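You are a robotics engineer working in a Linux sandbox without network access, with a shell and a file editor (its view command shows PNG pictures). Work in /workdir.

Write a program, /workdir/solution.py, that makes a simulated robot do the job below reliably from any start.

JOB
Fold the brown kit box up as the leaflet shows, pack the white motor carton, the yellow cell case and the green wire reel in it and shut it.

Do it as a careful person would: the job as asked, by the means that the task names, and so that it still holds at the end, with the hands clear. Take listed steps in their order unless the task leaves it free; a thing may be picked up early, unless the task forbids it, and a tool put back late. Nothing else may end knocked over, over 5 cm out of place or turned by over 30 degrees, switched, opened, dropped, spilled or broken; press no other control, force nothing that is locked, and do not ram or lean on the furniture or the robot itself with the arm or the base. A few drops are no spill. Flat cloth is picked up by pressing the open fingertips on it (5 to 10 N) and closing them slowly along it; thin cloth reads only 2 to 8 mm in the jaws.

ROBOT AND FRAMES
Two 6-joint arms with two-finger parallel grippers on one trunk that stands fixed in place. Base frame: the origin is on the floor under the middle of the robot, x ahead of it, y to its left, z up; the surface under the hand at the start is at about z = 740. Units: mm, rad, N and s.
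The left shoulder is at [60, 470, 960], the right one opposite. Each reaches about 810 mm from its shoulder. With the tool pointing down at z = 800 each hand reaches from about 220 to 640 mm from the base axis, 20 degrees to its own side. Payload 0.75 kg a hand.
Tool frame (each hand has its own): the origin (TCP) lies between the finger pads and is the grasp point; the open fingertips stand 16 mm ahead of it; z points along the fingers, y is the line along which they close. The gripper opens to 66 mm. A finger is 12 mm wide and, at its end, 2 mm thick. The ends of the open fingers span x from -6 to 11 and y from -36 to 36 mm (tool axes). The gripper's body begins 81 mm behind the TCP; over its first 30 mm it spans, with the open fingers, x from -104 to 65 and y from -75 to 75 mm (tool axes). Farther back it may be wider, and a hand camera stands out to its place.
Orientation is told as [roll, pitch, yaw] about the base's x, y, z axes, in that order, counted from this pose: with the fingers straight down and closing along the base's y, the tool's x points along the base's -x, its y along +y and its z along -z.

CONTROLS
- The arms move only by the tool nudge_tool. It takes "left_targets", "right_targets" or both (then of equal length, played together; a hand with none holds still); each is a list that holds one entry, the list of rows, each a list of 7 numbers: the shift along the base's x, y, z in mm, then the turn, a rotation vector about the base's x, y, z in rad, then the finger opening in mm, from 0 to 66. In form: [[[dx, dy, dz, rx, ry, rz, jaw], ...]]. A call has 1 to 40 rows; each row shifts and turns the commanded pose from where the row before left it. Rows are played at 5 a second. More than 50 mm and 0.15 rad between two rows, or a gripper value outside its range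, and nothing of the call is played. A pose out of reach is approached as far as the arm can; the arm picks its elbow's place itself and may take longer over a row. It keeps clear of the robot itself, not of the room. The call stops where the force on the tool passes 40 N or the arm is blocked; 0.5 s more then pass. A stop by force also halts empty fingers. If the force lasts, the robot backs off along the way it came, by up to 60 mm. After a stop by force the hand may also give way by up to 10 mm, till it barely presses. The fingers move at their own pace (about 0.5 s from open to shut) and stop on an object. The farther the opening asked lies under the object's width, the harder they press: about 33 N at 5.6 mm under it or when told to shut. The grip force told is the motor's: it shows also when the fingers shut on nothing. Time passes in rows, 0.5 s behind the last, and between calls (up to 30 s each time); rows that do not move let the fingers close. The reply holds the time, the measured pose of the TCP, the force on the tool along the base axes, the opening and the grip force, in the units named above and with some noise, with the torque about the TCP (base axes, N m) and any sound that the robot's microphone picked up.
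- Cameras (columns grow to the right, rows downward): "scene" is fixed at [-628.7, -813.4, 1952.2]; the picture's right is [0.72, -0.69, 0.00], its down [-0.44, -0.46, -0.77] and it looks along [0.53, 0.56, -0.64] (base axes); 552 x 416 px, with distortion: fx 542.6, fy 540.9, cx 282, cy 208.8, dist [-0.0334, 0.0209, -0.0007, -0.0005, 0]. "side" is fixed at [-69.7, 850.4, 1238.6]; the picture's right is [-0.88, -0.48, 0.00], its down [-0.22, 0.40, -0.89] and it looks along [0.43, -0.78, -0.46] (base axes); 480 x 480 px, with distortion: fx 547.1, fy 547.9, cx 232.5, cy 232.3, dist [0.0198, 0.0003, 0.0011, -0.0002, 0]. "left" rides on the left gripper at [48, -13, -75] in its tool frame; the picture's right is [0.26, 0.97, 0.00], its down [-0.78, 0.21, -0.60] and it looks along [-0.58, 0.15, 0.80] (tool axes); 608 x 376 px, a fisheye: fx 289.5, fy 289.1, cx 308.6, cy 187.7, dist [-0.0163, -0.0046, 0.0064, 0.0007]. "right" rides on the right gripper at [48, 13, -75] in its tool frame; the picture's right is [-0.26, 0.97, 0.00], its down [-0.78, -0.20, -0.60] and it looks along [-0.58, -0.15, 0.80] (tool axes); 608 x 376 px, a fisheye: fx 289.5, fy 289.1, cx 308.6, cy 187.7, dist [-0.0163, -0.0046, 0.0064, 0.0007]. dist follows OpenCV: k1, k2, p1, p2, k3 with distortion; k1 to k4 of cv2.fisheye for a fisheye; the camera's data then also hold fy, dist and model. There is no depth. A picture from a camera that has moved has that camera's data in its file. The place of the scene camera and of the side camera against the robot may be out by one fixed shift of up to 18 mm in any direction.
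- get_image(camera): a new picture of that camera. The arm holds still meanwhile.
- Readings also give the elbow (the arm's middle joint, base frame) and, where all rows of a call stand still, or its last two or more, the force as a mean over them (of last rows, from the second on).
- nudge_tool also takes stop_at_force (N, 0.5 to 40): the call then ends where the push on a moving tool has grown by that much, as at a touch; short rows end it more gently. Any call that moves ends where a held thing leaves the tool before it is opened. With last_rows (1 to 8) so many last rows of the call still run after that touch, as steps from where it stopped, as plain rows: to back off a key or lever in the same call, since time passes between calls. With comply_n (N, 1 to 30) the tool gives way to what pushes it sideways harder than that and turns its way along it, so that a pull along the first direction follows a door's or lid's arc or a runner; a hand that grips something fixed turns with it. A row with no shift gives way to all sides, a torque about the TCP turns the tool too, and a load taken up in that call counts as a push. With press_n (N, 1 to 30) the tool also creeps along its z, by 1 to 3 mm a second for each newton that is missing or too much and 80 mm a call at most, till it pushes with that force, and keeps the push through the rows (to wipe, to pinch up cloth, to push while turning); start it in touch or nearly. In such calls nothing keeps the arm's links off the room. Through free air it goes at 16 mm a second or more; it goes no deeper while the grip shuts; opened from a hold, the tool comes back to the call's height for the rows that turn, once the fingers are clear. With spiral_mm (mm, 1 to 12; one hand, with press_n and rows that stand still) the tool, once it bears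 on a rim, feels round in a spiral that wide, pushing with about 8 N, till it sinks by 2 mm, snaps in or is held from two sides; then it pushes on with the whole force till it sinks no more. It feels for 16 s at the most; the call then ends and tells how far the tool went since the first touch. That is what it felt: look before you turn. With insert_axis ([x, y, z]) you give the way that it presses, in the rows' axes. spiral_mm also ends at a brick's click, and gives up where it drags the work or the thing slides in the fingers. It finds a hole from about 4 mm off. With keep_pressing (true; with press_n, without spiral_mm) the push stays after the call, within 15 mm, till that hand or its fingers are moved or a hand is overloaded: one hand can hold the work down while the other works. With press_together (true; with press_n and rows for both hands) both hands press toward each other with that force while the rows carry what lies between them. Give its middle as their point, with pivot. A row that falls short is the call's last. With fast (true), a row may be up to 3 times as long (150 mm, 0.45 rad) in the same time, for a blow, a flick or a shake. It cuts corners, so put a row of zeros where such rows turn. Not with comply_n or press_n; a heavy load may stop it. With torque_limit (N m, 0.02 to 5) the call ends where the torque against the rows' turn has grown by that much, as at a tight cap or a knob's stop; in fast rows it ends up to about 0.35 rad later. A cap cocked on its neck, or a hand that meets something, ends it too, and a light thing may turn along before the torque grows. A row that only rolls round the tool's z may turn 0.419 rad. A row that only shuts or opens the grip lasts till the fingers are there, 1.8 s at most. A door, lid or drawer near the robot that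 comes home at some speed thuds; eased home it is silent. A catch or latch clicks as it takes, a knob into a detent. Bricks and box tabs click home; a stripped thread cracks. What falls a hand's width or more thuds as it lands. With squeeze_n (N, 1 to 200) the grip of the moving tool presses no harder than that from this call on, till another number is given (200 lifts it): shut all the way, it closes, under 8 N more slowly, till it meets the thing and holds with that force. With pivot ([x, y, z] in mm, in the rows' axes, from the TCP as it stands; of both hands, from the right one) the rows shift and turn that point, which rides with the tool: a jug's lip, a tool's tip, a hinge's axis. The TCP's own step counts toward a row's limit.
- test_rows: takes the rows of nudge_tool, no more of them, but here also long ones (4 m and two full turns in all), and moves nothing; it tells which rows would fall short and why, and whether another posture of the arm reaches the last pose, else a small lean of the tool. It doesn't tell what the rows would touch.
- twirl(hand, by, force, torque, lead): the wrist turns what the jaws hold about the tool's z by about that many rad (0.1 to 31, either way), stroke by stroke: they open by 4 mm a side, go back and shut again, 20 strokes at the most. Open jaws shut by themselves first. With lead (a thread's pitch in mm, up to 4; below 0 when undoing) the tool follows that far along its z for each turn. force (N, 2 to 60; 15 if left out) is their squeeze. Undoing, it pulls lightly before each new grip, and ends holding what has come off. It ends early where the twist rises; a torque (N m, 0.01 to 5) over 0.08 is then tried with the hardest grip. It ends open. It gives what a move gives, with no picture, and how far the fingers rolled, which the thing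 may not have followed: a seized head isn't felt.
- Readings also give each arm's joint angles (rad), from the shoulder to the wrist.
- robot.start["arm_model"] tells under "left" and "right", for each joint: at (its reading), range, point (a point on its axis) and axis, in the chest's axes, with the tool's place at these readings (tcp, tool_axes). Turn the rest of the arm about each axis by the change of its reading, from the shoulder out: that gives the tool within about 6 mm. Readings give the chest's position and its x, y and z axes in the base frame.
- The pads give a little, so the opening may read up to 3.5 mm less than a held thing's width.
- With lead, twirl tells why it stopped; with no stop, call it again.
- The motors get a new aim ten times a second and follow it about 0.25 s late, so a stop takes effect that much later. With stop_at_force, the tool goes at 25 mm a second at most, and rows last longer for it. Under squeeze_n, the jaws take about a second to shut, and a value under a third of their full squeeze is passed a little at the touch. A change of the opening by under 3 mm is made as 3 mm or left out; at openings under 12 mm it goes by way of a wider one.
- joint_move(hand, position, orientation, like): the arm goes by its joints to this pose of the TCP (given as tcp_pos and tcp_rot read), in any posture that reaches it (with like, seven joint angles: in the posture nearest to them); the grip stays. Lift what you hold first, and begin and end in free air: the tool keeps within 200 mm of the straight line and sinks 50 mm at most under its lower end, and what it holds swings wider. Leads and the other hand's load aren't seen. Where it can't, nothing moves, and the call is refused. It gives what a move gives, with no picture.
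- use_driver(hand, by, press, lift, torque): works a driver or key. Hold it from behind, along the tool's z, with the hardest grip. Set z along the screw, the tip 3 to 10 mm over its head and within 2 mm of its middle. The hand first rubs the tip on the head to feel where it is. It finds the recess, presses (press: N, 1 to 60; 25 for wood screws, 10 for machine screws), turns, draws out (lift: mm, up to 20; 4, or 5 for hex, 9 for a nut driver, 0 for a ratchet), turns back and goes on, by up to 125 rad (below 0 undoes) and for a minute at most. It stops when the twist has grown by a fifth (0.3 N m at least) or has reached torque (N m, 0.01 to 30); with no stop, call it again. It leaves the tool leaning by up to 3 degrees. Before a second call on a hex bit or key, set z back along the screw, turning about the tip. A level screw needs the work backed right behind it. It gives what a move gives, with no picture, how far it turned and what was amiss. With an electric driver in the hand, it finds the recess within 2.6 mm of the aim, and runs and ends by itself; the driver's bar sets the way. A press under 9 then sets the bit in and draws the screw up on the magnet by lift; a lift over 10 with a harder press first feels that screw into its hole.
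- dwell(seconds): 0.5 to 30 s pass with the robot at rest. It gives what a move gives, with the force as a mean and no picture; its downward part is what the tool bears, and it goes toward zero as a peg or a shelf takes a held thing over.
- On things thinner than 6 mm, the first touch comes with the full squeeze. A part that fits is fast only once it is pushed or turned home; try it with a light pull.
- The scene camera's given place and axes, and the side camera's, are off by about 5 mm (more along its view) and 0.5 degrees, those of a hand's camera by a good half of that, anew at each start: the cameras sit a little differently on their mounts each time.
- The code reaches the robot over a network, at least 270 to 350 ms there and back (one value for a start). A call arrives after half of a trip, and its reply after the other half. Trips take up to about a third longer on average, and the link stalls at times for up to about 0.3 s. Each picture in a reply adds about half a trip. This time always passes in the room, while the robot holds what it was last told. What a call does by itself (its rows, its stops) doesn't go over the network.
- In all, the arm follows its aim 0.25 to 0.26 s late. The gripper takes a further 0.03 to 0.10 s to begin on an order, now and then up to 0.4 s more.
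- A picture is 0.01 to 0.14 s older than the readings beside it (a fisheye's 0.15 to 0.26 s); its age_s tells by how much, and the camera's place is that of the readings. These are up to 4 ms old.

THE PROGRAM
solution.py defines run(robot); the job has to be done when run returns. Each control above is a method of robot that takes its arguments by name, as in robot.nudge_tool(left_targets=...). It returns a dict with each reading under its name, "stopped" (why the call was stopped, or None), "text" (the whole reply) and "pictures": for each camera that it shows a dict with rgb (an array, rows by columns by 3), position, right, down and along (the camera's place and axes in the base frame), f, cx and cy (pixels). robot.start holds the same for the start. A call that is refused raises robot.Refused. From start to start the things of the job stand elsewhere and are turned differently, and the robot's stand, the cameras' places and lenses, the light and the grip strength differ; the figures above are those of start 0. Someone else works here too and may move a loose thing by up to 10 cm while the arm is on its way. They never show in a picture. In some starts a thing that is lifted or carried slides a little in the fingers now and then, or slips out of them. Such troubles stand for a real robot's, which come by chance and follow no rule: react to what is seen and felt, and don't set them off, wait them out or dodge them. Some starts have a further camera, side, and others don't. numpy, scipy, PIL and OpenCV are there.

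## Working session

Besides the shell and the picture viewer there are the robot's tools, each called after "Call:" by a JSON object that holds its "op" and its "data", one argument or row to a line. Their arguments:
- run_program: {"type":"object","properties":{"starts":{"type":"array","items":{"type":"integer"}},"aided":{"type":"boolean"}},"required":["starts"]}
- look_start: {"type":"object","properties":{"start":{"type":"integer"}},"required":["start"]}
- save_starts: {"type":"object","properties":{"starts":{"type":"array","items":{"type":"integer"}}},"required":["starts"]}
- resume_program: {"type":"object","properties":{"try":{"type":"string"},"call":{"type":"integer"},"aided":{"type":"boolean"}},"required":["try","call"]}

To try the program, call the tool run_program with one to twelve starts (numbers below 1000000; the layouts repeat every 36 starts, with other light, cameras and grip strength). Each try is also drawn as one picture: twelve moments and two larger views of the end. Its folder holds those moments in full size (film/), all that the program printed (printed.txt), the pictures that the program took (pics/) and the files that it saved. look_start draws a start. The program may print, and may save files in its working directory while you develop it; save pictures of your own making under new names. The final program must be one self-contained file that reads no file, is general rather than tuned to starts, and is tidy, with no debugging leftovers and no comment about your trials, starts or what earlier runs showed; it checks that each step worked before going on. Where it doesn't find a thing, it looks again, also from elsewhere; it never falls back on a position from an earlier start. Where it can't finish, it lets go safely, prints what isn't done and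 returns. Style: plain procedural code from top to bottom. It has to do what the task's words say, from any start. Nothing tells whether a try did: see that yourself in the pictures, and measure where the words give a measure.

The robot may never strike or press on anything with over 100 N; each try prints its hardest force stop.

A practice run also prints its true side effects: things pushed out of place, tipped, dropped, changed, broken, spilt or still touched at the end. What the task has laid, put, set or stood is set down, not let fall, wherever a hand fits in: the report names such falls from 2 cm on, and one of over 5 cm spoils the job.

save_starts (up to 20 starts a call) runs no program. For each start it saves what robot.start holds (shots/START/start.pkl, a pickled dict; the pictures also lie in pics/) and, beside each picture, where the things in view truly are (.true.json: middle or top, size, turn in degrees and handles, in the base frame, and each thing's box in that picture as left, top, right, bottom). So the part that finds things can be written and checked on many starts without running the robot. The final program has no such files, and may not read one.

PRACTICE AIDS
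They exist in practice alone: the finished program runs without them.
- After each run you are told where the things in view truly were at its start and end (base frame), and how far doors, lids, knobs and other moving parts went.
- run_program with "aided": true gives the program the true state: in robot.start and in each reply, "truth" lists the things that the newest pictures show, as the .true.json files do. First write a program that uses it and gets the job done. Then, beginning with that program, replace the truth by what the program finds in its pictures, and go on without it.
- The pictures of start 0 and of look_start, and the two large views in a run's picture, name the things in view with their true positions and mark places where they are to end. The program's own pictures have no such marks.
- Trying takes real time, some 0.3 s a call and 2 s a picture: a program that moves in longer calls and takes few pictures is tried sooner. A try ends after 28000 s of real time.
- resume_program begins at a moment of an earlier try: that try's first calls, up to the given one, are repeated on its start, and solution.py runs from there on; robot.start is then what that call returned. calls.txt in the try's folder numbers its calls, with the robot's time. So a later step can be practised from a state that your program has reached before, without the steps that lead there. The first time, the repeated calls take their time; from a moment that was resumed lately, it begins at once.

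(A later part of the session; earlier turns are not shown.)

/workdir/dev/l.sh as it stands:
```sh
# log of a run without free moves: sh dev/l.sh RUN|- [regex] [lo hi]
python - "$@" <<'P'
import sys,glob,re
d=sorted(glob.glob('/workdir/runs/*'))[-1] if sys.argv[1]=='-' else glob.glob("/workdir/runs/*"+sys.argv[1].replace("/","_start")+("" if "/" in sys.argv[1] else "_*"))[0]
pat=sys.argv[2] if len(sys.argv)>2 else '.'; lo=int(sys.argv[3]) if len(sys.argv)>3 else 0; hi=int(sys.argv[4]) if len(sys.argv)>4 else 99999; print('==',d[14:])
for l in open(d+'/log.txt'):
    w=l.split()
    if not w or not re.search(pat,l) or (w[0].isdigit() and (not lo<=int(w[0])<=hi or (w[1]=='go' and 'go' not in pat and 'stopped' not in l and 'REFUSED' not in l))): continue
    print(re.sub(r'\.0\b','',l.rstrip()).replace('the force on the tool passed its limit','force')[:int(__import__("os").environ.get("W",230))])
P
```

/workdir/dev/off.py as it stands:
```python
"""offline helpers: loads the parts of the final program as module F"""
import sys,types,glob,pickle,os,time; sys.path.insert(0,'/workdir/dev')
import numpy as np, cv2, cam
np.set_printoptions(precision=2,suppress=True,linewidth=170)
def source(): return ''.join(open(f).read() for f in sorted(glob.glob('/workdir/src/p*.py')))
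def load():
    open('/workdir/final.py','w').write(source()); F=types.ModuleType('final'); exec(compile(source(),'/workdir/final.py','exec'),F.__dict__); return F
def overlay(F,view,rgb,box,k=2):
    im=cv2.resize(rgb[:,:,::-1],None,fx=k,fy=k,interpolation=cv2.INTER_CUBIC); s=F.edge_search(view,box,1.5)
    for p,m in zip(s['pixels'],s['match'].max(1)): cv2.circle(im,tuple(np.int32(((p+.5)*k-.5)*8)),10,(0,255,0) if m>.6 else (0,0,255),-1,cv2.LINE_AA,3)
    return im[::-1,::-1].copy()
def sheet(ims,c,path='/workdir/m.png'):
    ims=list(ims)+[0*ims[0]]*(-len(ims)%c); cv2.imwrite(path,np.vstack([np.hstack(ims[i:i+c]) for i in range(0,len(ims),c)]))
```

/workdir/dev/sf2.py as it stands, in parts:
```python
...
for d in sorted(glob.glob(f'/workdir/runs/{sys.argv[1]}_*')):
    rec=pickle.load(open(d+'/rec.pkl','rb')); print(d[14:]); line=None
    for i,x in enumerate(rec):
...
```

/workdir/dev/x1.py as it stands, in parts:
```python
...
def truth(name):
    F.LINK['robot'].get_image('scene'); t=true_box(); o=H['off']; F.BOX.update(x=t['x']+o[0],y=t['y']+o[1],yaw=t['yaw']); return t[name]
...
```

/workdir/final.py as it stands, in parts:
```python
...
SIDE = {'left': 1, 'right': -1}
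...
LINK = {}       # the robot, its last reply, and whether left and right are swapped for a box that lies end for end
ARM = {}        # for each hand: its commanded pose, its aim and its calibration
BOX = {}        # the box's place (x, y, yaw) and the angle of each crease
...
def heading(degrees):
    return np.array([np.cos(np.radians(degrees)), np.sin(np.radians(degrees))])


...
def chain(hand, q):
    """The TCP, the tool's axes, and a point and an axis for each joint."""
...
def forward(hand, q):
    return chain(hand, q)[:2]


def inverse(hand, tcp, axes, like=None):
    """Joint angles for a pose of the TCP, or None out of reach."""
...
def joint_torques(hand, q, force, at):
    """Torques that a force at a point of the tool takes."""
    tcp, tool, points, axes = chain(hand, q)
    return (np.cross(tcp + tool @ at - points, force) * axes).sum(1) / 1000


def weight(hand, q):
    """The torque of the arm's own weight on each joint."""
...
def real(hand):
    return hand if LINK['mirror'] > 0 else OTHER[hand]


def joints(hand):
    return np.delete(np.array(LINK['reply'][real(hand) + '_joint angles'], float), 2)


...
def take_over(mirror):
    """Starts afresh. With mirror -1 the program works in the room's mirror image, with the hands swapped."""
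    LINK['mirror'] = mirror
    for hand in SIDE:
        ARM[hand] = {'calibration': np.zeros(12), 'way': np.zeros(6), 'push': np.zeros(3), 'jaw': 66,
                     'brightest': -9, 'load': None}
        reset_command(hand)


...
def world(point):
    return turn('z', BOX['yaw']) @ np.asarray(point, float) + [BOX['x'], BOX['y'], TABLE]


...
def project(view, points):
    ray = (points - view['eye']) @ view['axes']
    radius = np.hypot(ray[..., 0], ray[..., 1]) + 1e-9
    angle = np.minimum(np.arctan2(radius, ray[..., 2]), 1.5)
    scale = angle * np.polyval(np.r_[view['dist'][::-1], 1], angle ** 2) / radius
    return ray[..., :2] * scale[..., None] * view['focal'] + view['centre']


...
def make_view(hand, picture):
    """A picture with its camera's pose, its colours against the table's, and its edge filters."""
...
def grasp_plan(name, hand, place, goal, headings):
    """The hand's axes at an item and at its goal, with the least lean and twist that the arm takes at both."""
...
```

```bash
cd /workdir; sh dev/l.sh 094/0 "roll_front|start_flap|LOOK|pin|GLANCE|CAL" 165 192 | cut -c1-250; for s in 0 7 1 2 3 27 30 35; do sh dev/l.sh 094/$s "roll_front:10(07|11|15)" | sed -E 's/ r\[[^]]*\]//g' | cut -c1-170 | head -9; done
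```

```text
== 094_start0
170 LOOK ('back ear-',) [398.7 62.5 179.6] err [7.3 6.2 0.5] side+=93/90 fear+=90/88 bear+=87/87 side-=92/92 fear-=89/88 bear-=87/0?
172 pin:872 r [0.5 25.7 2.7] d[0.5 0.7 -0.3] r[0.2 0.2 0.2] F[1 -1 20] g0
174 GLANCE left moved [-1.1 1 -0] err [0.5 1.5 0.4]
176 start_flap:893 l [1.6 -161.7 2.9] d[1.6 0.3 -0.6] r[0.2 -0.4 0.6] F[6 -18 4] g63.9
177 start_flap:898 l [2.2 -160.5 16.8] d[2.2 -4.2 -4.6] r[0.1 -0.9 1.1] F[5 -23 15] g50.8
178 start_flap:904 l [-1.5 -170.4 31.2] d[-1.5 1.2 -0.5] r[0.3 0.5 0.1] F[-6 5 -4] g65.4
180 roll_front:999 l [-43.8 -77.2 29] d[1.2 -0.9 -5.4] r[-0.6 -0.3 -0.2] F[7 -5 6] g38.8
181 roll_front:999 l [-43.6 -77.3 22.4] d[1.4 5.1 1.2] r[6.8 -0.2 0.2] F[-4 2 0] g28.8 stopped in row 5 (left hand): the held thing left the tool; the commanded pose is now the
182 roll_front:999 l [-42.8 -79.9 20.3] d[2.2 2.6 -0.9] r[0.4 -0.1 0.2] F[-1 1 2] g22 | r [-1.6 27.4 1.8] d[-0.4 1.4 -1.2] r[0.4 0.7 0.7] F[2 4 5] g0 stopped in row 3 (left hand): the held thing left the tool; the commanded pose i
183 roll_front:999 l [-43.4 -79.4 20.8] d[1.6 3 -0.4] r[0.4 0 -0.3] F[7 -1 1] g22 | r [-1.4 27.9 1.9] d[-0.3 1.9 -1.1] r[0.7 0.5 0.7] F[5 8 18] g0
184 roll_front:1001 l [-43 -86.2 18.5] d[2 1.9 -1.5] r[0.1 -0.1 -0.5] F[-4 7 1] g10.5
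185 roll_front:1002 r [0.5 26.3 77.8] d[1.6 0.3 -0.2] r[-0.1 -0.4 0] F[1 1 -5] g0
187 roll_front:1007 l [-46 -90.7 18.8] d[-1 -2.6 -0.2] r[-0.2 0.1 -0.2] F[1 1 12] g8.7 | r [65.3 -81.7 43] d[0.4 6.4 -11.2] r[1 -1.3 -1.2] F[2 7 2] g0
188 roll_front:1013 l [-45.5 -90 15.3] d[-0.5 -1.9 -1.7] r[-0 -0 -0.2] F[1 1 3] g14.9
189 roll_front:1016 r [64.2 -87.1 69.6] d[-0.7 1 0.4] r[0.2 0 0.2] F[0 1 -5] g0
190 roll_front:1007 l [-43.8 -91.9 15.3] d[1.2 -3.8 -3.7] r[-0.6 -0.4 -0.3] F[-3 3 -5] g9 | r [65 -89.1 52.6] d[0.1 2.5 -1.6] r[0.1 -0.7 -0.8] F[1 4 16] g0
191 roll_front:1011 l [-44 -92.7 13.3] d[1 -4.6 -3.7] r[-0.7 -0.3 -0.1] F[-1 -1 11] g9 | r [64.2 -88.4 52] d[-0.7 3.3 -1.2] r[-0 -1 -1.2] F[1 8 24] g0
192 roll_front:1011 l [-44.1 -92.2 13.3] d[0.9 -4.1 -3.7] r[-0.6 -0.3 -0.3] F[-0 0 -0] g8.7 | r [64.9 -85.3 41] d[-0 6.3 -12.2] r[0.9 -1.3 -1.3] F[-3 -9 4] g0
== 094_start0
187 roll_front:1007 l [-46 -90.7 18.8] d[-1 -2.6 -0.2] F[1 1 12] g8.7 | r [65.3 -81.7 43] d[0.4 6.4 -11.2] F[2 7 2] g0
190 roll_front:1007 l [-43.8 -91.9 15.3] d[1.2 -3.8 -3.7] F[-3 3 -5] g9 | r [65 -89.1 52.6] d[0.1 2.5 -1.6] F[1 4 16] g0
191 roll_front:1011 l [-44 -92.7 13.3] d[1 -4.6 -3.7] F[-1 -1 11] g9 | r [64.2 -88.4 52] d[-0.7 3.3 -1.2] F[1 8 24] g0
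192 roll_front:1011 l [-44.1 -92.2 13.3] d[0.9 -4.1 -3.7] F[-0 0 -0] g8.7 | r [64.9 -85.3 41] d[-0 6.3 -12.2] F[-3 -9 4] g0
195 roll_front:1007 l [-52.7 -86.9 33.7] d[-7.7 1.2 14.7] F[-2 0 0] g9 | r [58.3 -89.7 77.9] d[-6.6 -4.6 23.6] F[-0 -2 2] g0
196 roll_front:1011 l [-49 -89.8 22.6] d[-4 -1.7 5.6] F[-2 2 2] g8.7 | r [61.1 -80.6 57] d[-3.8 4.6 3.8] F[-1 -3 2] g0
197 roll_front:1011 l [-48.7 -90 22.1] d[-3.7 -1.9 5.1] F[-2 2 6] g8.7 | r [62.5 -77 46.6] d[-2.4 8.1 -6.6] F[-0 -3 1] g0
339 roll_front:1007 l [-44.8 -89.8 19.1] d[0.2 -1.7 0.1] F[6 -4 4] g8.1 | r [64.7 -86.9 54.1] d[-0.1 1.2 -0.1] F[-3 -4 16] g0
== 094_start7
194 roll_front:1007 l [-47.1 -88.4 21.1] d[-2.1 -0.3 2.1] F[1 0 9] g8.5 | r [66.2 -87.1 53.3] d[1.4 1 -0.9] F[1 6 16] g0
195 roll_front:1011 l [-46.9 -89.1 19.5] d[-1.9 -1 2.5] F[1 -1 14] g8.8 | r [65.1 -86.5 52.8] d[0.2 1.7 -0.4] F[-0 2 25] g0
196 roll_front:1011 l [-47 -89 19.5] d[-2 -0.9 2.5] F[2 -1 14] g8.8 | r [64.9 -86.3 52.3] d[0.1 1.8 -0.9] F[3 11 28] g0
197 roll_front:1011 l [-47 -89 19.5] d[-2 -0.9 2.5] F[1 -1 14] g8.8 | r [65 -86.8 52.2] d[0.2 1.4 -1] F[2 7 32] g0
198 roll_front:1011 l [-46.5 -88.5 16.9] d[-1.5 -0.4 -0.1] F[-1 0 10] g9.2 | r [65.4 -86.5 50.5] d[0.5 1.6 -2.7] F[5 16 32] g0  ['heard: click, click']
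200 roll_front:1015 r [65.1 -86.9 49.7] d[0.2 1.2 -2.5] F[3 9 31] g0
== 094_start1
178 roll_front:1007 l [-46.1 -89.2 21.3] d[-1.1 -1.1 2.3] F[2 -1 12] g8.5 | r [65.8 -87 53.3] d[1 1.1 -0.9] F[5 11 18] g0
179 roll_front:1011 l [-46.2 -90.2 15.5] d[-1.2 -2.1 -1.5] F[-3 3 9] g9.2 | r [65.8 -87 52.9] d[0.9 1.1 -0.3] F[3 10 23] g0
180 roll_front:1011 l [-46.2 -90.1 14.5] d[-1.2 -2 -2.5] F[-3 3 9] g9 | r [65.8 -87 52.9] d[0.9 1.1 -0.3] F[0 3 28] g0
181 roll_front:1011 l [-45.6 -90.6 13.9] d[-0.6 -2.5 -3.1] F[-1 2 8] g9 | r [65.9 -87.1 53.1] d[1 1 -0.1] F[4 14 30] g0
182 roll_front:1011 l [-45 -91.1 11.9] d[0 -3 -5.1] F[-3 2 6] g9.2 | r [66.4 -86.1 50.1] d[1.5 2 -3.1] F[-0 2 33] g0  ['heard: click, click']
184 roll_front:1015 r [66.6 -86.5 48.8] d[1.7 1.6 -3.4] F[-0 3 31] g0
== 094_start2
225 roll_front:1007 l [-46 -88.9 21.7] d[-1 -0.8 2.7] F[4 -2 11] g8.6 | r [65 -87.6 53.5] d[0.1 0.5 -0.7] F[-2 -3 18] g0
226 roll_front:1011 l [-46.1 -88.5 19.6] d[-1.1 -0.4 2.6] F[-0 0 16] g8.9 | r [65.5 -87.6 52.5] d[0.6 0.5 -0.7] F[3 9 24] g0
227 roll_front:1011 l [-46.4 -88.2 19.7] d[-1.4 -0.1 2.7] F[-1 1 16] g8.8 | r [65.2 -87.5 52.8] d[0.3 0.6 -0.4] F[3 8 28] g0
228 roll_front:1011 l [-46.4 -88.2 19.7] d[-1.4 -0.1 2.7] F[-0 1 15] g8.8 | r [64.9 -87.1 51.9] d[0 1.1 -1.3] F[5 14 31] g0
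229 roll_front:1011 l [-45.3 -88.7 15.6] d[-0.3 -0.6 -1.4] F[-2 2 12] g9.2 | r [65.4 -87.1 50.5] d[0.5 1.1 -2.7] F[5 18 33] g0  ['heard: click, click']
231 roll_front:1015 r [65.1 -90.2 51.5] d[0.3 -2.1 -0.7] F[-2 -5 32] g0
== 094_start3
201 roll_front:1007 l [-46.5 -89.4 21.2] d[-1.5 -1.3 2.2] F[-3 3 10] g8.5 | r [66.7 -88 53.8] d[1.9 0.2 -0.4] F[2 9 17] g0
202 roll_front:1011 l [-47.6 -89.4 19.7] d[-2.6 -1.3 2.7] F[-2 2 15] g9 | r [65.4 -88 53.4] d[0.6 0.2 0.2] F[1 1 24] g0
203 roll_front:1011 l [-46.9 -89 18.4] d[-1.9 -0.9 1.4] F[-1 1 12] g8.8 | r [66.3 -88.1 53.9] d[1.4 0 0.7] F[5 14 26] g0
204 roll_front:1011 l [-46.8 -88.9 18.4] d[-1.8 -0.8 1.4] F[-1 1 13] g8.8 | r [66.4 -87.6 52.4] d[1.5 0.5 -0.8] F[-1 -1 32] g0
205 roll_front:1011 l [-46.3 -89.3 16.4] d[-1.3 -1.2 -0.6] F[-2 2 10] g9 | r [66.4 -87.4 51.2] d[1.5 0.7 -2] F[1 4 32] g0  ['heard: click, click']
207 roll_front:1015 r [66.5 -87.4 50.7] d[1.6 0.8 -1.5] F[6 17 30] g0
== 094_start27
173 roll_front:1007 l [-44.6 -88.3 21.3] d[0.4 -0.2 2.3] F[6 -4 10] g8.6 | r [66.7 -86.4 52.8] d[1.9 1.8 -1.4] F[-3 -6 17] g0
174 roll_front:1011 l [-43.3 -88 14.7] d[1.7 0.1 -2.3] F[-0 -0 10] g9.1 | r [67.5 -86.1 51.6] d[2.6 2.1 -1.6] F[1 9 23] g0
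175 roll_front:1011 l [-43.5 -87.8 14.7] d[1.5 0.3 -2.3] F[0 0 10] g9 | r [66.3 -86.1 52.3] d[1.4 2.1 -0.9] F[1 7 27] g0
176 roll_front:1011 l [-43.5 -87.8 14.7] d[1.5 0.3 -2.3] F[-0 1 9] g9 | r [66.6 -85.6 51.2] d[1.7 2.5 -2] F[3 10 28] g0
177 roll_front:1011 l [-43.2 -89.4 12.1] d[1.8 -1.3 -4.9] F[-1 2 7] g9.1 | r [66.6 -85.2 49.7] d[1.8 3 -3.5] F[3 8 33] g0  ['heard: click, click']
179 roll_front:1015 r [66.7 -85.6 49.3] d[1.8 2.6 -2.9] F[3 12 30] g0
== 094_start30
214 roll_front:1007 l [-45.2 -90.6 20.3] d[-0.2 -2.5 1.3] F[5 -5 10] g8.6 | r [65.7 -87.2 54.5] d[0.9 0.9 0.3] F[-0 0 17] g0
215 roll_front:1011 l [-44 -91 13] d[1 -2.9 -4] F[2 -2 9] g9.3 | r [66.2 -86.7 52.7] d[1.3 1.4 -0.6] F[-1 0 24] g0
216 roll_front:1011 l [-43.7 -91.2 10.9] d[1.3 -3.1 -6.1] F[4 -2 8] g9 | r [65.4 -87 52.8] d[0.6 1.1 -0.4] F[0 3 30] g0
217 roll_front:1011 l [-43.1 -90.4 10.9] d[1.9 -2.3 -6.1] F[2 -1 7] g9 | r [66.3 -86.4 52.8] d[1.4 1.7 -0.4] F[6 16 30] g0
218 roll_front:1011 l [-42.7 -91.2 8.9] d[2.3 -3.1 -8.1] F[1 0 5] g9.1 | r [66.1 -86.2 52.1] d[1.2 1.9 -1.1] F[1 7 34] g0  ['heard: click, click']
220 roll_front:1015 r [65.4 -88.1 51.1] d[0.5 -0 -1.1] F[5 18 30] g0
== 094_start35
252 roll_front:1007 l [-46.7 -89.1 22.1] d[-1.7 -1 3.1] F[1 -1 10] g8.5 | r [66.4 -88 52.9] d[1.5 0.2 -1.3] F[2 5 17] g0
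253 roll_front:1011 l [-46.1 -89.1 16.8] d[-1.1 -1 -0.2] F[1 -0 11] g9 | r [65.7 -88 51.5] d[0.9 0.1 -1.7] F[1 8 22] g0
254 roll_front:1011 l [-45.5 -89.6 14.8] d[-0.5 -1.5 -2.2] F[2 -1 10] g8.8 | r [65.8 -88.1 51.2] d[0.9 0.1 -2] F[-0 1 27] g0
255 roll_front:1011 l [-45.8 -89.3 15.1] d[-0.8 -1.2 -1.9] F[2 0 10] g8.8 | r [65.8 -88.1 51.2] d[0.9 0.1 -2] F[-0 2 31] g0
256 roll_front:1011 l [-45.3 -89.7 13.5] d[-0.3 -1.6 -3.5] F[-1 1 7] g9 | r [65.9 -87.2 49.5] d[1 1 -3.7] F[1 8 32] g0  ['heard: click, click']
258 roll_front:1015 r [67.1 -87.9 48.9] d[2.2 0.3 -3.3] F[6 14 28] g0
```

View /workdir/runs/094_start3/film.png

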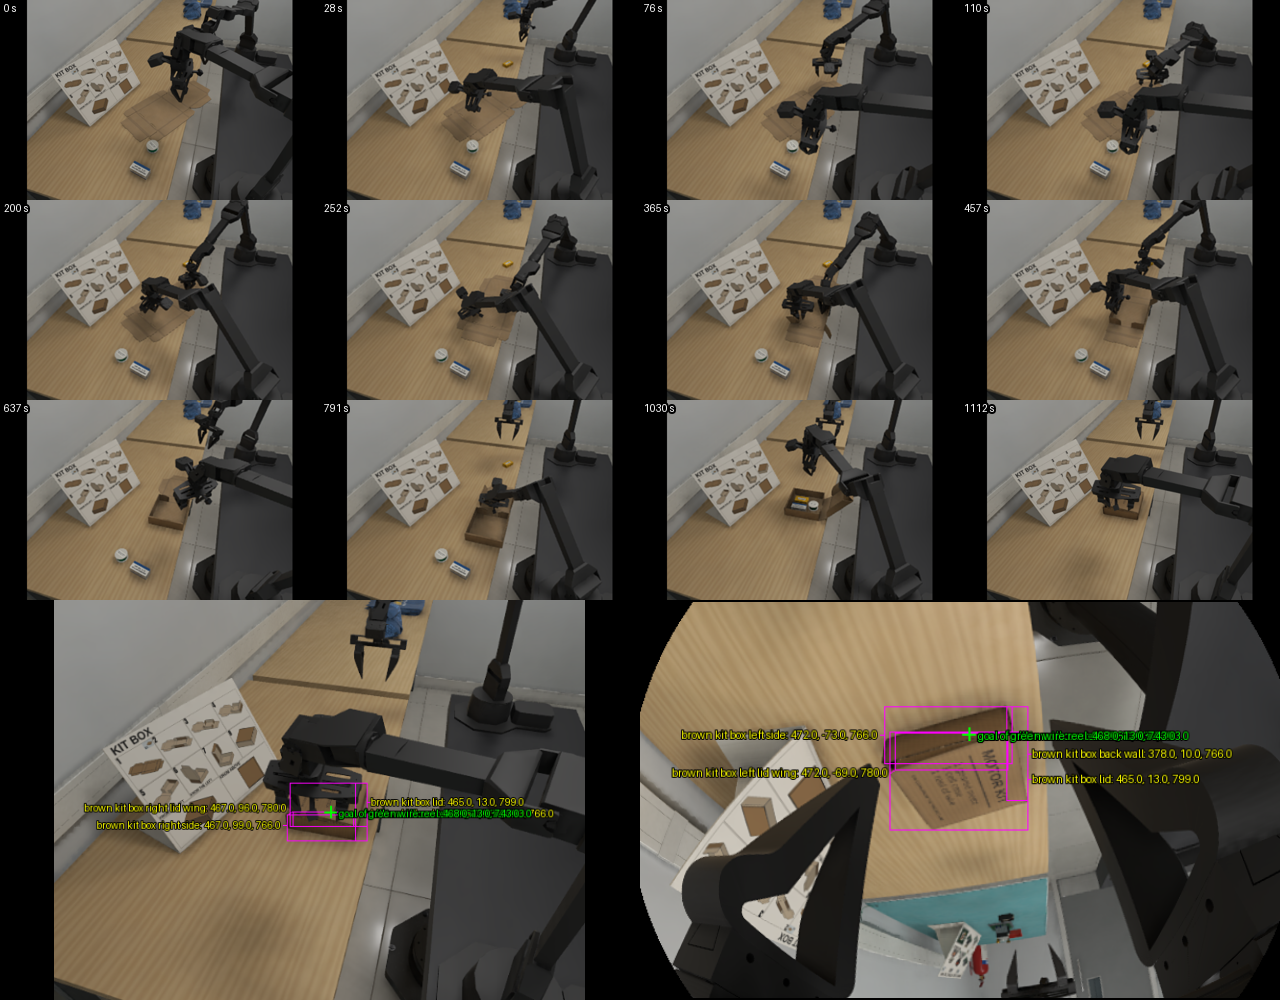

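```bash
cd /workdir; cat > dev/crop.py <<'P'
"""crops round the box of the pictures taken at calls lo..hi: python dev/crop.py 094/3 lo hi [radius mm] [overlay]"""
import sys,pickle; sys.path.insert(0,'/workdir/dev')
import off,numpy as np,cv2
F=off.load(); rec=pickle.load(open('/workdir/runs/'+sys.argv[1].replace('/','_start')+'/rec.pkl','rb')); lo,hi=int(sys.argv[2]),int(sys.argv[3]); R=float(sys.argv[4]) if len(sys.argv)>4 else 150; ims=[]; spot=eval(sys.argv[5]) if len(sys.argv)>5 else [0,0,25]
for x in rec:
    if x['kind']=='move': reply=x['r']
    if x['kind']=='pic' and lo<=x['n']<=hi and x['cam'] in F.SIDE:
        F.LINK.update(mirror=x['st']['mirror'],reply=reply); F.ARM.update(x['st']['ARM']); F.BOX.update(x['st']['BOX']); h=F.real(x['cam']); F.ARM[h]['brightest']=-9
        rgb=cv2.imdecode(x['pic']['rgb'],1); v=F.make_view(h,{**x['pic'],'rgb':rgb}); c=F.world(spot); p=F.project(v,c[None])[0]; r=int(290*R/np.linalg.norm(c-v['eye']))
        if F.LINK['mirror']<0: rgb=rgb[:,::-1]
        im=cv2.getRectSubPix(np.ascontiguousarray(rgb),(2*r,2*r),(float(p[0]),float(p[1])))[:,:,::-1]; im=cv2.resize(im,(400,400),interpolation=cv2.INTER_CUBIC); cv2.putText(im,f"{x['n']} {h}",(4,16),0,.5,(255,255,255),1); ims.append(im)
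ims+=[np.zeros_like(ims[0])]*(-len(ims)%4); cv2.imwrite('/workdir/m.png',np.vstack([np.hstack(ims[i:i+4]) for i in range(0,len(ims),4)]))
P
python dev/crop.py 094/3 355 372 130
```

```text
(no output)
```

View /workdir/m.png

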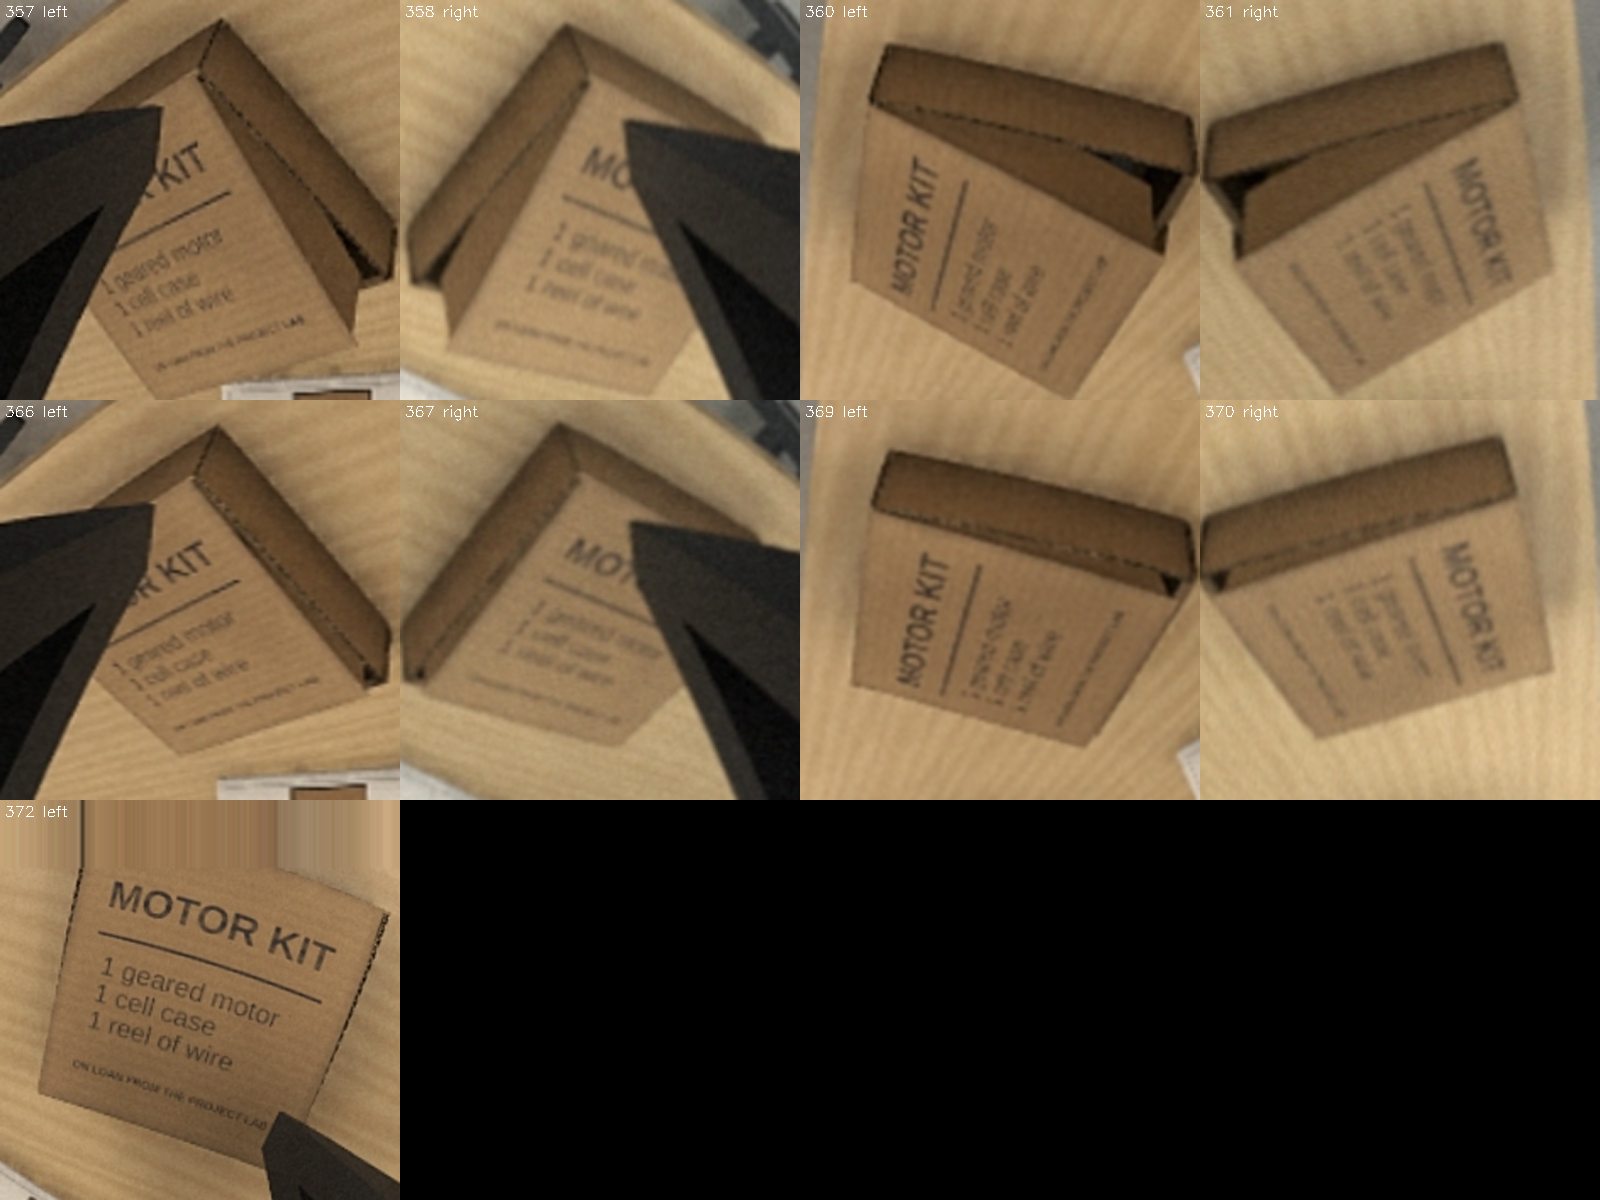

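```bash
cd /workdir; python - <<'P'
import pickle
rec=pickle.load(open('runs/094_start0/rec.pkl','rb'))
for x in rec:
    if x['kind']=='move' and x['n'] in(192,193): print(x['n'],x['r']['stopped'],'\n',x['r']['text'])
P
sed -n 190,196p runs/094_start0/calls.txt | cut -c1-600; sh dev/l.sh 094/0 "roll_front|LOOK|pin" 300 360 | cut -c1-200 | grep -v "LOOK ()"
```

```text
192 None 
 t: 568.9
left_tcp_pos: [445.1, 158.6, 771.4]
left_tcp_rot: [-0.027, -0.012, 0.056]
left_force: [0.2, -0.4, -0.3]
left_torque: [0.01, -0.05, -0.04]
left_finger_gap: 8.7
left_gripper_force: 9.3
left_joint angles: [0.674, 0.731, 0.0, 1.452, 0.016, 0.932, 0.721]
left_elbow: [250.9, 316.9, 1143.8]
right_tcp_pos: [335.7, 139.3, 791.5]
right_tcp_rot: [-0.6, 0.064, 2.319]
right_force: [2.9, 9.0, 4.1]
right_torque: [-0.14, 0.03, -0.1]
right_finger_gap: 0.0
right_gripper_force: 0.1
right_joint angles: [1.239, 1.047, 0.0, 0.874, -0.475, 0.759, -0.831]
right_elbow: [153.9, -196.0, 1059.0]
left joints allow a turn about the tool's z of: [3.665, -2.269]
right joints allow a turn about the tool's z of: [3.84, -2.094]
chest position: [-0.1, -0.2, 960.0]
chest axes: [[1.0, 0.0, 0.0001], [0.0, 1.0, 0.0], [-0.0001, 0.0, 1.0]]
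193 None 
 t: 571.3
left_tcp_pos: [453.7, 151.9, 790.7]
left_tcp_rot: [-0.052, -0.04, 0.058]
left_force: [-1.5, 0.4, -4.0]
left_mean force: [-1.04, 0.27, -3.67]
left_torque: [-0.05, 0.01, 0.02]
left_finger_gap: 14.9
left_gripper_force: 1.0
left_joint angles: [0.674, 0.703, 0.0, 1.431, 0.016, 0.942, 0.723]
left_elbow: [247.0, 320.9, 1149.9]
right_tcp_pos: [337.1, 138.1, 791.0]
right_tcp_rot: [-0.6, 0.064, 2.318]
right_force: [5.1, 13.1, 5.1]
right_mean force: [4.89, 12.0, 5.23]
right_torque: [-0.16, 0.12, -0.14]
right_finger_gap: 0.0
right_gripper_force: 0.0
right_joint angles: [1.237, 1.045, 0.0, 0.88, -0.475, 0.754, -0.831]
right_elbow: [155.0, -197.0, 1058.8]
left joints allow a turn about the tool's z of: [3.665, -2.269]
chest position: [-0.1, -0.2, 960.0]
chest axes: [[1.0, 0.0, 0.0001], [0.0, 1.0, 0.0], [-0.0001, 0.0, 1.0]]
190 565.5 s nudge_tool
191 567.0 s nudge_tool
192 568.9 s nudge_tool
193 571.3 s nudge_tool
194 573.0 s nudge_tool
195 575.3 s nudge_tool
196 576.8 s nudge_tool
== 094_start0
300 roll_front:1002 r [0.5 24.5 77.3] d[0.5 -0.5 -0.7] r[-0.4 -0.2 -0.2] F[2 1 -5] g0
308 LOOK ('front',) [406.1 46 175.8] err [7.8 7 0.3] front=51/52 top=31/11 inner=60/78 side+=93/92 fear+=90/89 bear+=87/87 side-=92/92? fear-=89/89 bear-=87/87
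310 pin:872 r [-1.4 24.8 2.6] d[-1.4 -0.2 -0.4] r[0.2 0.5 0.4] F[-5 -8 20] g0
312 roll_front:999 l [-43.8 -84.5 29] d[1.2 -8.2 -5.4] r[-0.8 -0.7 -0.4] F[11 -11 6] g43.7
313 roll_front:999 l [-45.7 -86 22.4] d[-0.7 -3.5 1.2] r[-0.2 -0.1 0] F[12 -11 9] g45
314 roll_front:1001 l [-45.5 -84.3 22.6] d[-0.5 3.8 2.6] r[0.8 0.4 -0.2] F[-10 9 -1] g45
315 roll_front:1002 r [-0.3 23.9 78] d[-0.3 -1.1 0] r[-0.2 -0.2 -0.2] F[0 2 -5] g0
323 LOOK ('front',) [406.9 40 174.9] err [8.2 6.8 0.2] front=51/52 top=33/10 inner=58/78 side+=93/92 fear+=90/89 bear+=87/87 side-=92/92? fear-=89/89 bear-=87/87
332 pin:872 r [0.3 26.7 1.8] d[0.3 1.7 -1.2] r[0.4 0.4 0.3] F[1 1 18] g0
334 roll_front:999 l [-43.2 -79.5 29.2] d[1.8 -3.2 -5.2] r[-0.7 -0.2 -0.3] F[7 -5 5] g36
335 roll_front:999 l [-43.7 -82.4 19.1] d[1.3 0.1 -2.2] r[0 -0.2 0.1] F[9 -6 4] g22
336 roll_front:1001 l [-43.1 -87 18.6] d[1.9 1.1 -1.4] r[0.1 0 -0.1] F[-9 9 -3] g9
337 roll_front:1002 r [2.6 23.6 78.8] d[2.6 -1.4 0.8] r[-0.3 -0.3 0.1] F[1 1 -3] g0
339 roll_front:1007 l [-44.8 -89.8 19.1] d[0.2 -1.7 0.1] r[0 0 0] F[6 -4 4] g8.1 | r [64.7 -86.9 54.1] d[-0.1 1.2 -0.1] r[-0.1 -0.4 -0.6] F[-3 -4 16] g0
340 roll_front:1011 l [-44.2 -90.3 17.6] d[0.8 -2.2 0.6] r[-0 -0 -0] F[-1 3 14] g8.1 | r [64.2 -87 53.9] d[-0.6 1.1 0.7] r[-0.2 -0.8 -0.9] F[1 14 24] g0
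341 roll_front:1011 l [-44.2 -90.3 17.6] d[0.8 -2.2 0.6] r[-0 -0 -0] F[-1 -0 15] g8.1 | r [64.6 -87.2 53.9] d[-0.3 0.9 0.7] r[-0.4 -1 -1] F[0 5 28] g0
342 roll_front:1011 l [-44.6 -90 17.6] d[0.4 -1.9 0.6] r[0 0 -0] F[-1 1 13] g8.1 | r [64.6 -87.2 53.9] d[-0.3 0.9 0.7] r[-0.4 -1 -1.1] F[-1 2 33] g0
343 roll_front:1011 l [-44.3 -90.2 17.1] d[0.7 -2.1 0.1] r[0 0 -0] F[-2 1 11] g8.4 | r [63.5 -86.2 54.2] d[-1.3 1.9 1] r[-0.3 -1.2 -1.4] F[3 17 33] g0
344 roll_front:1013 l [-47.2 -88.4 20.5] d[-2.2 -0.3 3.5] r[0.3 0.5 -0.1] F[-3 2 -4] g15.5
345 roll_front:1016 r [65.3 -89.3 70.7] d[0.4 -1.1 1.5] r[-0 -0 0.1] F[1 1 -5] g0
346 roll_front:1007 l [-46.5 -88.5 22.4] d[-1.5 -0.4 3.4] r[0.2 0.3 -0] F[0 -0 -0] g8.1 | r [65.7 -90.2 54.5] d[0.8 1.4 0.3] r[0.1 -0.5 -0.5] F[0 5 18] g0
347 roll_front:1011 l [-47.2 -88.6 20.9] d[-2.2 -0.5 3.9] r[0.3 0.4 -0.1] F[2 -1 16] g8.4 | r [65.1 -90.6 53.7] d[0.2 1.1 0.5] r[-0.2 -0.6 -0.7] F[-1 2 24] g0
348 roll_front:1011 l [-47.2 -88.6 20.9] d[-2.2 -0.5 3.9] r[0.3 0.4 -0.1] F[2 -2 14] g8.4 | r [64.5 -89.5 52.8] d[-0.4 2.1 -0.4] r[0.1 -0.8 -0.8] F[4 14 27] g0
349 roll_front:1011 l [-47.2 -88.6 20.9] d[-2.2 -0.5 3.9] r[0.3 0.4 -0.1] F[3 -3 15] g8.4 | r [64.8 -89.6 52.7] d[-0.1 2 -0.5] r[0.1 -0.9 -0.8] F[-1 3 32] g0
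350 roll_front:1011 l [-47.1 -89.1 19.9] d[-2.1 -1 2.9] r[0.1 0.3 -0.2] F[2 -2 16] g8.4 | r [64.8 -90 52.9] d[-0.1 1.7 -0.4] r[-0.1 -0.9 -0.8] F[-1 5 36] g0
351 roll_front:1013 l [-46.8 -88.7 19.9] d[-1.8 -0.6 2.9] r[0.3 0.2 0] F[-1 0 0] g12.7 stopped in row 3 (right hand): force at 41 N (the reading
359 LOOK ('front',) [402.9 48.9 179.6] err [7.6 7.2 0.3] front=50/52 top=-17/39 inner=13/78 side+=93/92 fear+=90/88 bear+=87/87 side-=92/92? fear-=89/88 bear-=87/87?
```

```bash
cd /workdir/dev; cat > fpred.py <<'P'
import off,pickle,sys,glob,numpy as np
F=off.load(); np.set_printoptions(linewidth=200,suppress=True,precision=1)
out=[]
for d in sorted(glob.glob(f'/workdir/runs/{sys.argv[1]}_*')):
    for x in pickle.load(open(d+'/rec.pkl','rb')):
        if x['kind']!='move' or x['r']['stopped']: continue
        F.LINK.update(mirror=x['st']['mirror'],reply=x['r']); m=F.LINK['mirror']
        for h in x['hands']:
            a=x['st']['ARM'][h]; q=F.joints(h); qc=F.inverse(h,*a['command'],q)
            if qc is None: continue
            tau=F.STIFFNESS*(qc-q+F.SAG*F.weight(h,q)); f=-np.array(x['r'][F.real(h)+'_force'])*[1,m,1]; t=-np.array(x['r'][F.real(h)+'_torque'])*[m,1,m]
            tr=F.joint_torques(h,q,f,np.zeros(3))+F.chain(h,q)[3]@t
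            out.append((d[14:],x['n'],h,x['at'],tau,tr,x['free']))
T=np.array([o[4] for o in out]); R=np.array([o[5] for o in out]); E=R-T
for j in range(6): print(j,np.polyfit(T[:,j],R[:,j],1).round(2).tolist(),np.percentile(np.abs(E[:,j]),[50,90,99,99.9]).round(2).tolist())
for i in np.argsort(-np.abs(E[:,1]))[:22]: print(*out[i][:4],T[i],R[i])
P
python fpred.py 094
```

```text
0 [1.02, -0.05] [0.36, 1.05, 2.06, 4.24]
1 [0.54, -0.26] [2.89, 5.4, 9.3, 18.28]
2 [0.2, 0.27] [3.0, 8.04, 22.88, 81.09]
3 [0.96, 0.07] [0.17, 0.56, 1.3, 2.97]
4 [0.19, -0.21] [1.04, 2.62, 5.17, 9.58]
5 [0.06, 0.0] [0.11, 0.29, 0.61, 1.88]
094_start0 197 right roll_front:1011 [ 0.9 20.8  2.7  1.   1.7 -0.3] [-0.7  1.4  1.4  0.1  0.7  0. ]
094_start0 210 right drag_blank:857 [ 3.5 20.5 24.1 -3.  -8.1  1.3] [ 0.5  1.2  1.2 -0.   0.3 -0. ]
094_start0 196 right roll_front:1011 [ 0.9 20.5  4.5  0.9  1.4 -0.2] [-0.4  1.9  1.5  0.2  0.5  0. ]
094_start0 209 right drag_blank:856 [ 4.5 19.4 34.3 -3.1 -9.7  1.3] [-0.2  1.4  1.3 -0.2  0.3  0. ]
094_start0 195 right roll_front:1007 [ 0.6 18.  19.9  0.7  0.4 -0. ] [-0.3  1.5  1.2  0.2  0.4  0. ]
094_start35 9 left calibrate:728 [ -0.2  13.6 -46.6   0.1   4.2   0.2] [-0.5 -2.  -3.7  0.2 -3.  -0. ]
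094_start0 231 right drag_blank:856 [ 3.9 16.6 26.2 -2.4 -8.2  1.2] [ 0.1  1.4  1.4 -0.   0.3  0. ]
094_start0 232 right drag_blank:857 [ 3.  16.3 15.9 -2.3 -6.7  1.1] [ 0.5  1.7  1.6  0.   0.4 -0. ]
094_start0 192 right roll_front:1011 [ 0.8 17.8 10.4  1.2  1.5 -0.3] [-0.6  4.2  3.9  0.4  1.8 -0. ]
094_start30 9 left calibrate:728 [ -0.6  11.6 -36.1   0.    3.4   0. ] [-0.8 -1.5 -3.5  0.2 -3.1 -0. ]
094_start0 216 right pin:872 [ 3.1 14.6 21.  -2.  -7.4  0.1] [ 0.5  2.   1.8 -0.3  0.7 -0. ]
094_start0 215 right pin:871 [ 3.5 13.5 32.4 -1.9 -9.  -0.1] [-0.   1.7  0.9 -0.2 -0.   0. ]
094_start0 239 right drag_blank:857 [ 2.  12.2 12.4 -2.1 -5.   0.9] [-0.1  0.6 -0.5 -0.1 -0.3 -0.1]
094_start0 238 right drag_blank:856 [ 2.2 13.1 19.1 -1.9 -5.7  0.8] [0.2 1.7 1.7 0.  0.4 0. ]
094_start1 44 right calibrate:728 [  0.2   9.  -27.2  -0.    2.6  -0.3] [ 2.  -1.7 -3.4  0.1 -2.9 -0. ]
094_start27 147 right fold_ear:963 [  0.1   8.7 -21.3   0.1   1.4  -0. ] [ 0.5 -1.7 -3.4  0.2 -2.8  0. ]
094_start0 187 right roll_front:1007 [ 0.8 10.9  4.9  0.5  0.1 -0.2] [ 0.6  0.6 -0.9  0.  -0.9  0. ]
094_start0 246 right drag_blank:857 [ 1.6 10.4  8.8 -1.5 -3.3  0.7] [ 0.1  0.4 -0.2  0.1 -0.1  0. ]
094_start27 313 right carry:1144 [  0.2   7.9 -23.3  -0.1   2.   -0.1] [ 1.3 -2.  -3.8  0.  -2.8  0. ]
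094_start35 372 left unpacked:1189 [  0.7   8.1 -27.7  -0.2   2.6   0.2] [-0.3 -1.8 -3.7  0.  -3.2  0. ]
094_start0 202 right look:793 [ -8.4  -9.5 120.1   3.9 -13.8  -2.3] [-0.7  0.3  2.8 -0.1  1.9  0. ]
094_start7 319 left unpacked:1189 [  1.    7.3 -22.   -0.2   2.4   0.3] [ 0.3 -2.3 -4.   0.2 -3.2  0. ]
```

```bash
cd /workdir/dev; cat > fpred.py <<'P'
import off,pickle,sys,glob,numpy as np
F=off.load(); np.set_printoptions(linewidth=200,suppress=True,precision=1)
out=[]
for d in sorted(glob.glob(f'/workdir/runs/{sys.argv[1]}_*')):
    for x in pickle.load(open(d+'/rec.pkl','rb')):
        if x['kind']!='move' or x['r']['stopped'] or (d.endswith('094_start0') and 192<x['n']<300): continue
        F.LINK.update(mirror=x['st']['mirror'],reply=x['r']); m=F.LINK['mirror']
        for h in x['hands']:
            a=x['st']['ARM'][h]; q=F.joints(h)
            f=-np.array(x['r'][F.real(h)+'_force'])*[1,m,1]; t=-np.array(x['r'][F.real(h)+'_torque'])*[m,1,m]
            tr=F.joint_torques(h,q,f,np.zeros(3))+F.chain(h,q)[3]@t
            e=F.forward(h,q+tr/F.STIFFNESS-F.SAG*F.weight(h,q))[0]-a['command'][0]; e2=F.forward(h,q+F.joint_torques(h,q,f,np.zeros(3))/F.STIFFNESS-F.SAG*F.weight(h,q))[0]-a['command'][0]
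            out.append((d[14:],x['n'],h,x['at'],e,f,x['free'],e2))
for k in (4,7):
    E=np.array([o[k] for o in out]); print(E.mean(0),E.std(0),np.percentile(np.linalg.norm(E,axis=1),[50,90,99,99.9]))
    for i in np.argsort(-np.linalg.norm(E,axis=1))[:9]: print(*out[i][:4],E[i],out[i][5])
P
python fpred.py 094
```

```text
[0.9 0.1 3. ] [3.8 3.4 8.7] [ 7.6 17.2 25.5 31.3]
094_start0 192 right roll_front:1011 [14.4 10.9 49.9] [-2.9 -9.  -4.1]
094_start0 187 right roll_front:1007 [ 6.  11.6 39.4] [ 2.1  7.2 -2.5]
094_start0 343 right roll_front:1011 [-5.1 18.  25.5] [  3.7  16.7 -32.9]
094_start27 300 left carry:1144 [ 6.5 -7.9 29.2] [ 10.7 -12.1   1.4]
094_start2 229 right roll_front:1011 [-5.6 17.7 23.6] [  4.2  17.9 -32.8]
094_start7 198 right roll_front:1011 [-1.4 15.9 24.2] [  5.2  16.3 -32.5]
094_start27 148 right fold_ear:964 [ -8.2 -10.8 -25.6] [-12.4 -11.5  -0.8]
094_start0 160 right fold_ear:964 [10.4  9.5 24.8] [14.5 15.  -2.4]
094_start3 305 left slide_tray:1077 [12.3 -3.9 25.4] [13.2 -9.4 -0.8]
[1.  0.1 3.1] [3.8 3.4 8.7] [ 7.4 17.4 26.4 34.3]
094_start0 192 right roll_front:1011 [14.8 10.2 49.2] [-2.9 -9.  -4.1]
094_start0 187 right roll_front:1007 [ 5.6 12.4 40.4] [ 2.1  7.2 -2.5]
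094_start0 343 right roll_front:1011 [-5.3 20.4 28.6] [  3.7  16.7 -32.9]
094_start2 229 right roll_front:1011 [-5.3 19.1 25.9] [  4.2  17.9 -32.8]
094_start7 198 right roll_front:1011 [-0.9 17.5 26.6] [  5.2  16.3 -32.5]
094_start27 300 left carry:1144 [ 6.5 -8.5 29.9] [ 10.7 -12.1   1.4]
094_start3 305 left slide_tray:1077 [13.7 -3.4 26.5] [13.2 -9.4 -0.8]
094_start27 148 right fold_ear:964 [ -8.8 -10.6 -26. ] [-12.4 -11.5  -0.8]
094_start30 217 right roll_front:1011 [-0.3 14.6 25.4] [  5.6  16.  -29.9]
```

```bash
cd /workdir/dev; cat > reach.py <<'P'
import off,cam,numpy as np
F=off.load(); N={'wire reel':'green wire reel','motor carton':'white motor carton','cell case':'yellow cell case'}; F.BOX.update(F.TRAY); rng=np.random.default_rng(0)
def tilt(n,p):
    h='left' if p[1]>0 else 'right'
    try: g=F.grasp_plan(n,h,p,F.world([0,52,12] if n=='wire reel' else [32*F.SIDE[h],-21,12]),(0,))[0]; return round(np.degrees(np.arccos(-g[2,2])))
    except F.Trouble: return -1
bad=0;tot=0
for s in range(36):
    T=cam.truth(s); out=[]
    for n,k in N.items():
        if k not in T: out.append('?'); continue
        p=np.r_[T[k]['centre'][:2],T[k]['yaw']]; r=np.hypot(p[0]-60,abs(p[1])-470); t=[tilt(n,p+np.r_[F.heading(rng.uniform(0,360))*rng.uniform(40,100),rng.uniform(-30,30)]) for _ in range(4)]; bad+=t.count(-1); tot+=4
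        out.append(f'{p[0]:.0f},{p[1]:.0f} r{r:.0f} t{tilt(n,p)} {t.count(-1) or ""}')
    print(s,' | '.join(out))
print(bad,tot)
P
python reach.py; cd ..; for s in 1 3; do sh dev/l.sh 094/$s "carry|ITEM" | grep -B3 -A3 "carry.* g[0-9]\b\|carry.* g[0-9]\.[0-9]" | cut -c1-170; done
```

```text
0 394,368 r349 t0  | 361,479 r301 t0  | 301,-301 r294 t8 
1 513,460 r453 t0  | 637,466 r577 t0  | 535,-374 r485 t8 
2 618,366 r568 t0  | 338,338 r308 t0  | 401,-481 r341 t8 
3 447,294 r425 t0  | 461,416 r405 t0  | 417,-436 r359 t8 
4 413,469 r353 t0  | 589,501 r530 t0  | 436,-302 r412 t8 
5 476,453 r416 t0  | 645,442 r586 t0  | 516,-276 r496 t8 
6 443,453 r383 t0  | 320,371 r278 t0  | 301,-320 r284 t8 
7 371,304 r353 t0  | 691,274 r661 t-1 3 | 391,-355 r350 t8 
8 534,426 r476 t0  | 570,294 r540 t0  | 561,-455 r501 t8 
9 508,380 r457 t0  | 347,408 r294 t0  | 433,-281 r418 t8 
10 292,293 r292 t0  | 537,289 r510 t0  | 412,-428 r354 t8 
11 503,499 r444 t0  | 634,448 r574 t0 1 | 437,-360 r393 t8 
12 350,328 r323 t0  | 549,335 r507 t0  | 427,-408 r372 t8 
13 285,298 r283 t0  | 397,407 r343 t0  | 402,-403 r349 t8 
14 361,366 r318 t0  | 512,276 r492 t0  | 334,-409 r281 t8 
15 368,298 r353 t0  | 394,409 r340 t0  | 354,-367 r312 t8 
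16 425,259 r422 t0  | 307,267 r320 t0  | 329,-467 r269 t8 
17 351,408 r298 t0  | 550,373 r500 t0  | 480,-291 r457 t8 
18 323,306 r310 t0  | 590,256 r572 t0  | 433,-475 r373 t8 
19 347,499 r288 t0  | 327,372 r284 t0  | 319,-289 r316 t8 
20 365,370 r321 t0  | 656,337 r611 t16 1 | 459,-307 r431 t8 
21 327,449 r268 t0  | 355,332 r326 t0  | 362,-436 r304 t8 
22 454,404 r399 t0  | 367,404 r314 t0  | 476,-411 r420 t8 
23 289,405 r238 t0  | 525,350 r480 t0  | 407,-469 r347 t8 
24 436,473 r376 t0  | 327,343 r296 t0  | 473,-378 r423 t8 
25 600,307 r564 t0  | 381,368 r337 t0  | 359,-373 r314 t8 
26 366,291 r355 t0  | 483,337 r443 t0  | 324,-419 r269 t8 
27 522,422 r464 t0  | 363,372 r318 t0  | 537,-413 r480 t8 
28 377,510 r320 t0  | 480,397 r426 t0  | 549,-291 r521 t8 
29 314,385 r268 t0  | 519,348 r475 t0  | 530,-331 r490 t8 
30 511,374 r461 t0  | 285,465 r225 t0  | 504,-372 r455 t8 
31 394,448 r335 t0  | 304,385 r258 t0  | 337,-300 r325 t8 
32 309,411 r256 t0  | 499,311 r467 t0  | 384,-451 r325 t8 
33 378,453 r318 t0  | 517,388 r464 t0  | 461,-284 r442 t8 
34 368,364 r326 t0  | 511,390 r458 t0  | 418,-418 r362 t8 
35 360,354 r322 t0  | 588,508 r529 t0  | 533,-349 r488 t8 
5 432
== 094_start1
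288 ITEM wire reel [519.5 451.4 -14] 1.94 true [513 460 64 754 0]
290 carry:1133 l [438.5 -72 5.8] d[1.7 3 -3.2] r[0.5 -0.1 0.2] F[0 5 2] g0
296 ITEM wire reel [526.1 111.2 0] 0.50 true [568 517 58 754 0]
296 ITEM motor carton [523.9 127.3 82] 0.55 true [637 466 142 755 0]
296 ITEM cell case [528.6 125.5 80] 0.58 true [535 -374 -113 751 0]
--
313 ITEM motor carton [644.5 455.4 141] 1.95 true [637 466 142 755 0]
315 carry:1133 l [438.6 -198.4 4.8] d[-1.5 1.7 -4.2] r[0.5 -0.1 -0.2] F[0 3 3] g35.4
316 carry:1142 l [438.4 -202.7 23.8] d[-1.7 -2.6 0.8] r[-0.5 -0 -0.1] F[-0 -6 -5] g35.4
317 go carry:1144 l [388.4 -178.9 74.4] d[356.4 -150.9 0.4] r[-0.3 0.5 123] F[-1 -8 0] g0 stopped in row 5 (left hand): the held thing left the tool; the commanded pose i
324 ITEM wire reel [402.8 12.8 16] 1.99 true [405 19 60 757 0]
324 ITEM motor carton [407.9 1.7 80] 0.93 true [644 470 139 755 0]
324 ITEM cell case [531.7 125.3 80] 0.57 true [535 -374 -113 751 0]
== 094_start3
49 ITEM wire reel [440.5 291.5 5] 2.01 true [447 294 146 754 0]
51 carry:1133 l [146.9 -174.3 7.8] d[1.5 -0.2 -1.2] r[-0.2 -0.3 0.3] F[1 -0 3] g0
57 ITEM wire reel [516.6 330.1 -2] 1.57 true [523 332 145 754 0]
59 ITEM wire reel [516.2 329.3 -28] 1.97 true [523 332 145 754 0]
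61 carry:1133 l [102 -244.7 8.4] d[-0.8 0.9 -0.6] r[-0.1 0 0.2] F[-4 -2 9] g50
```

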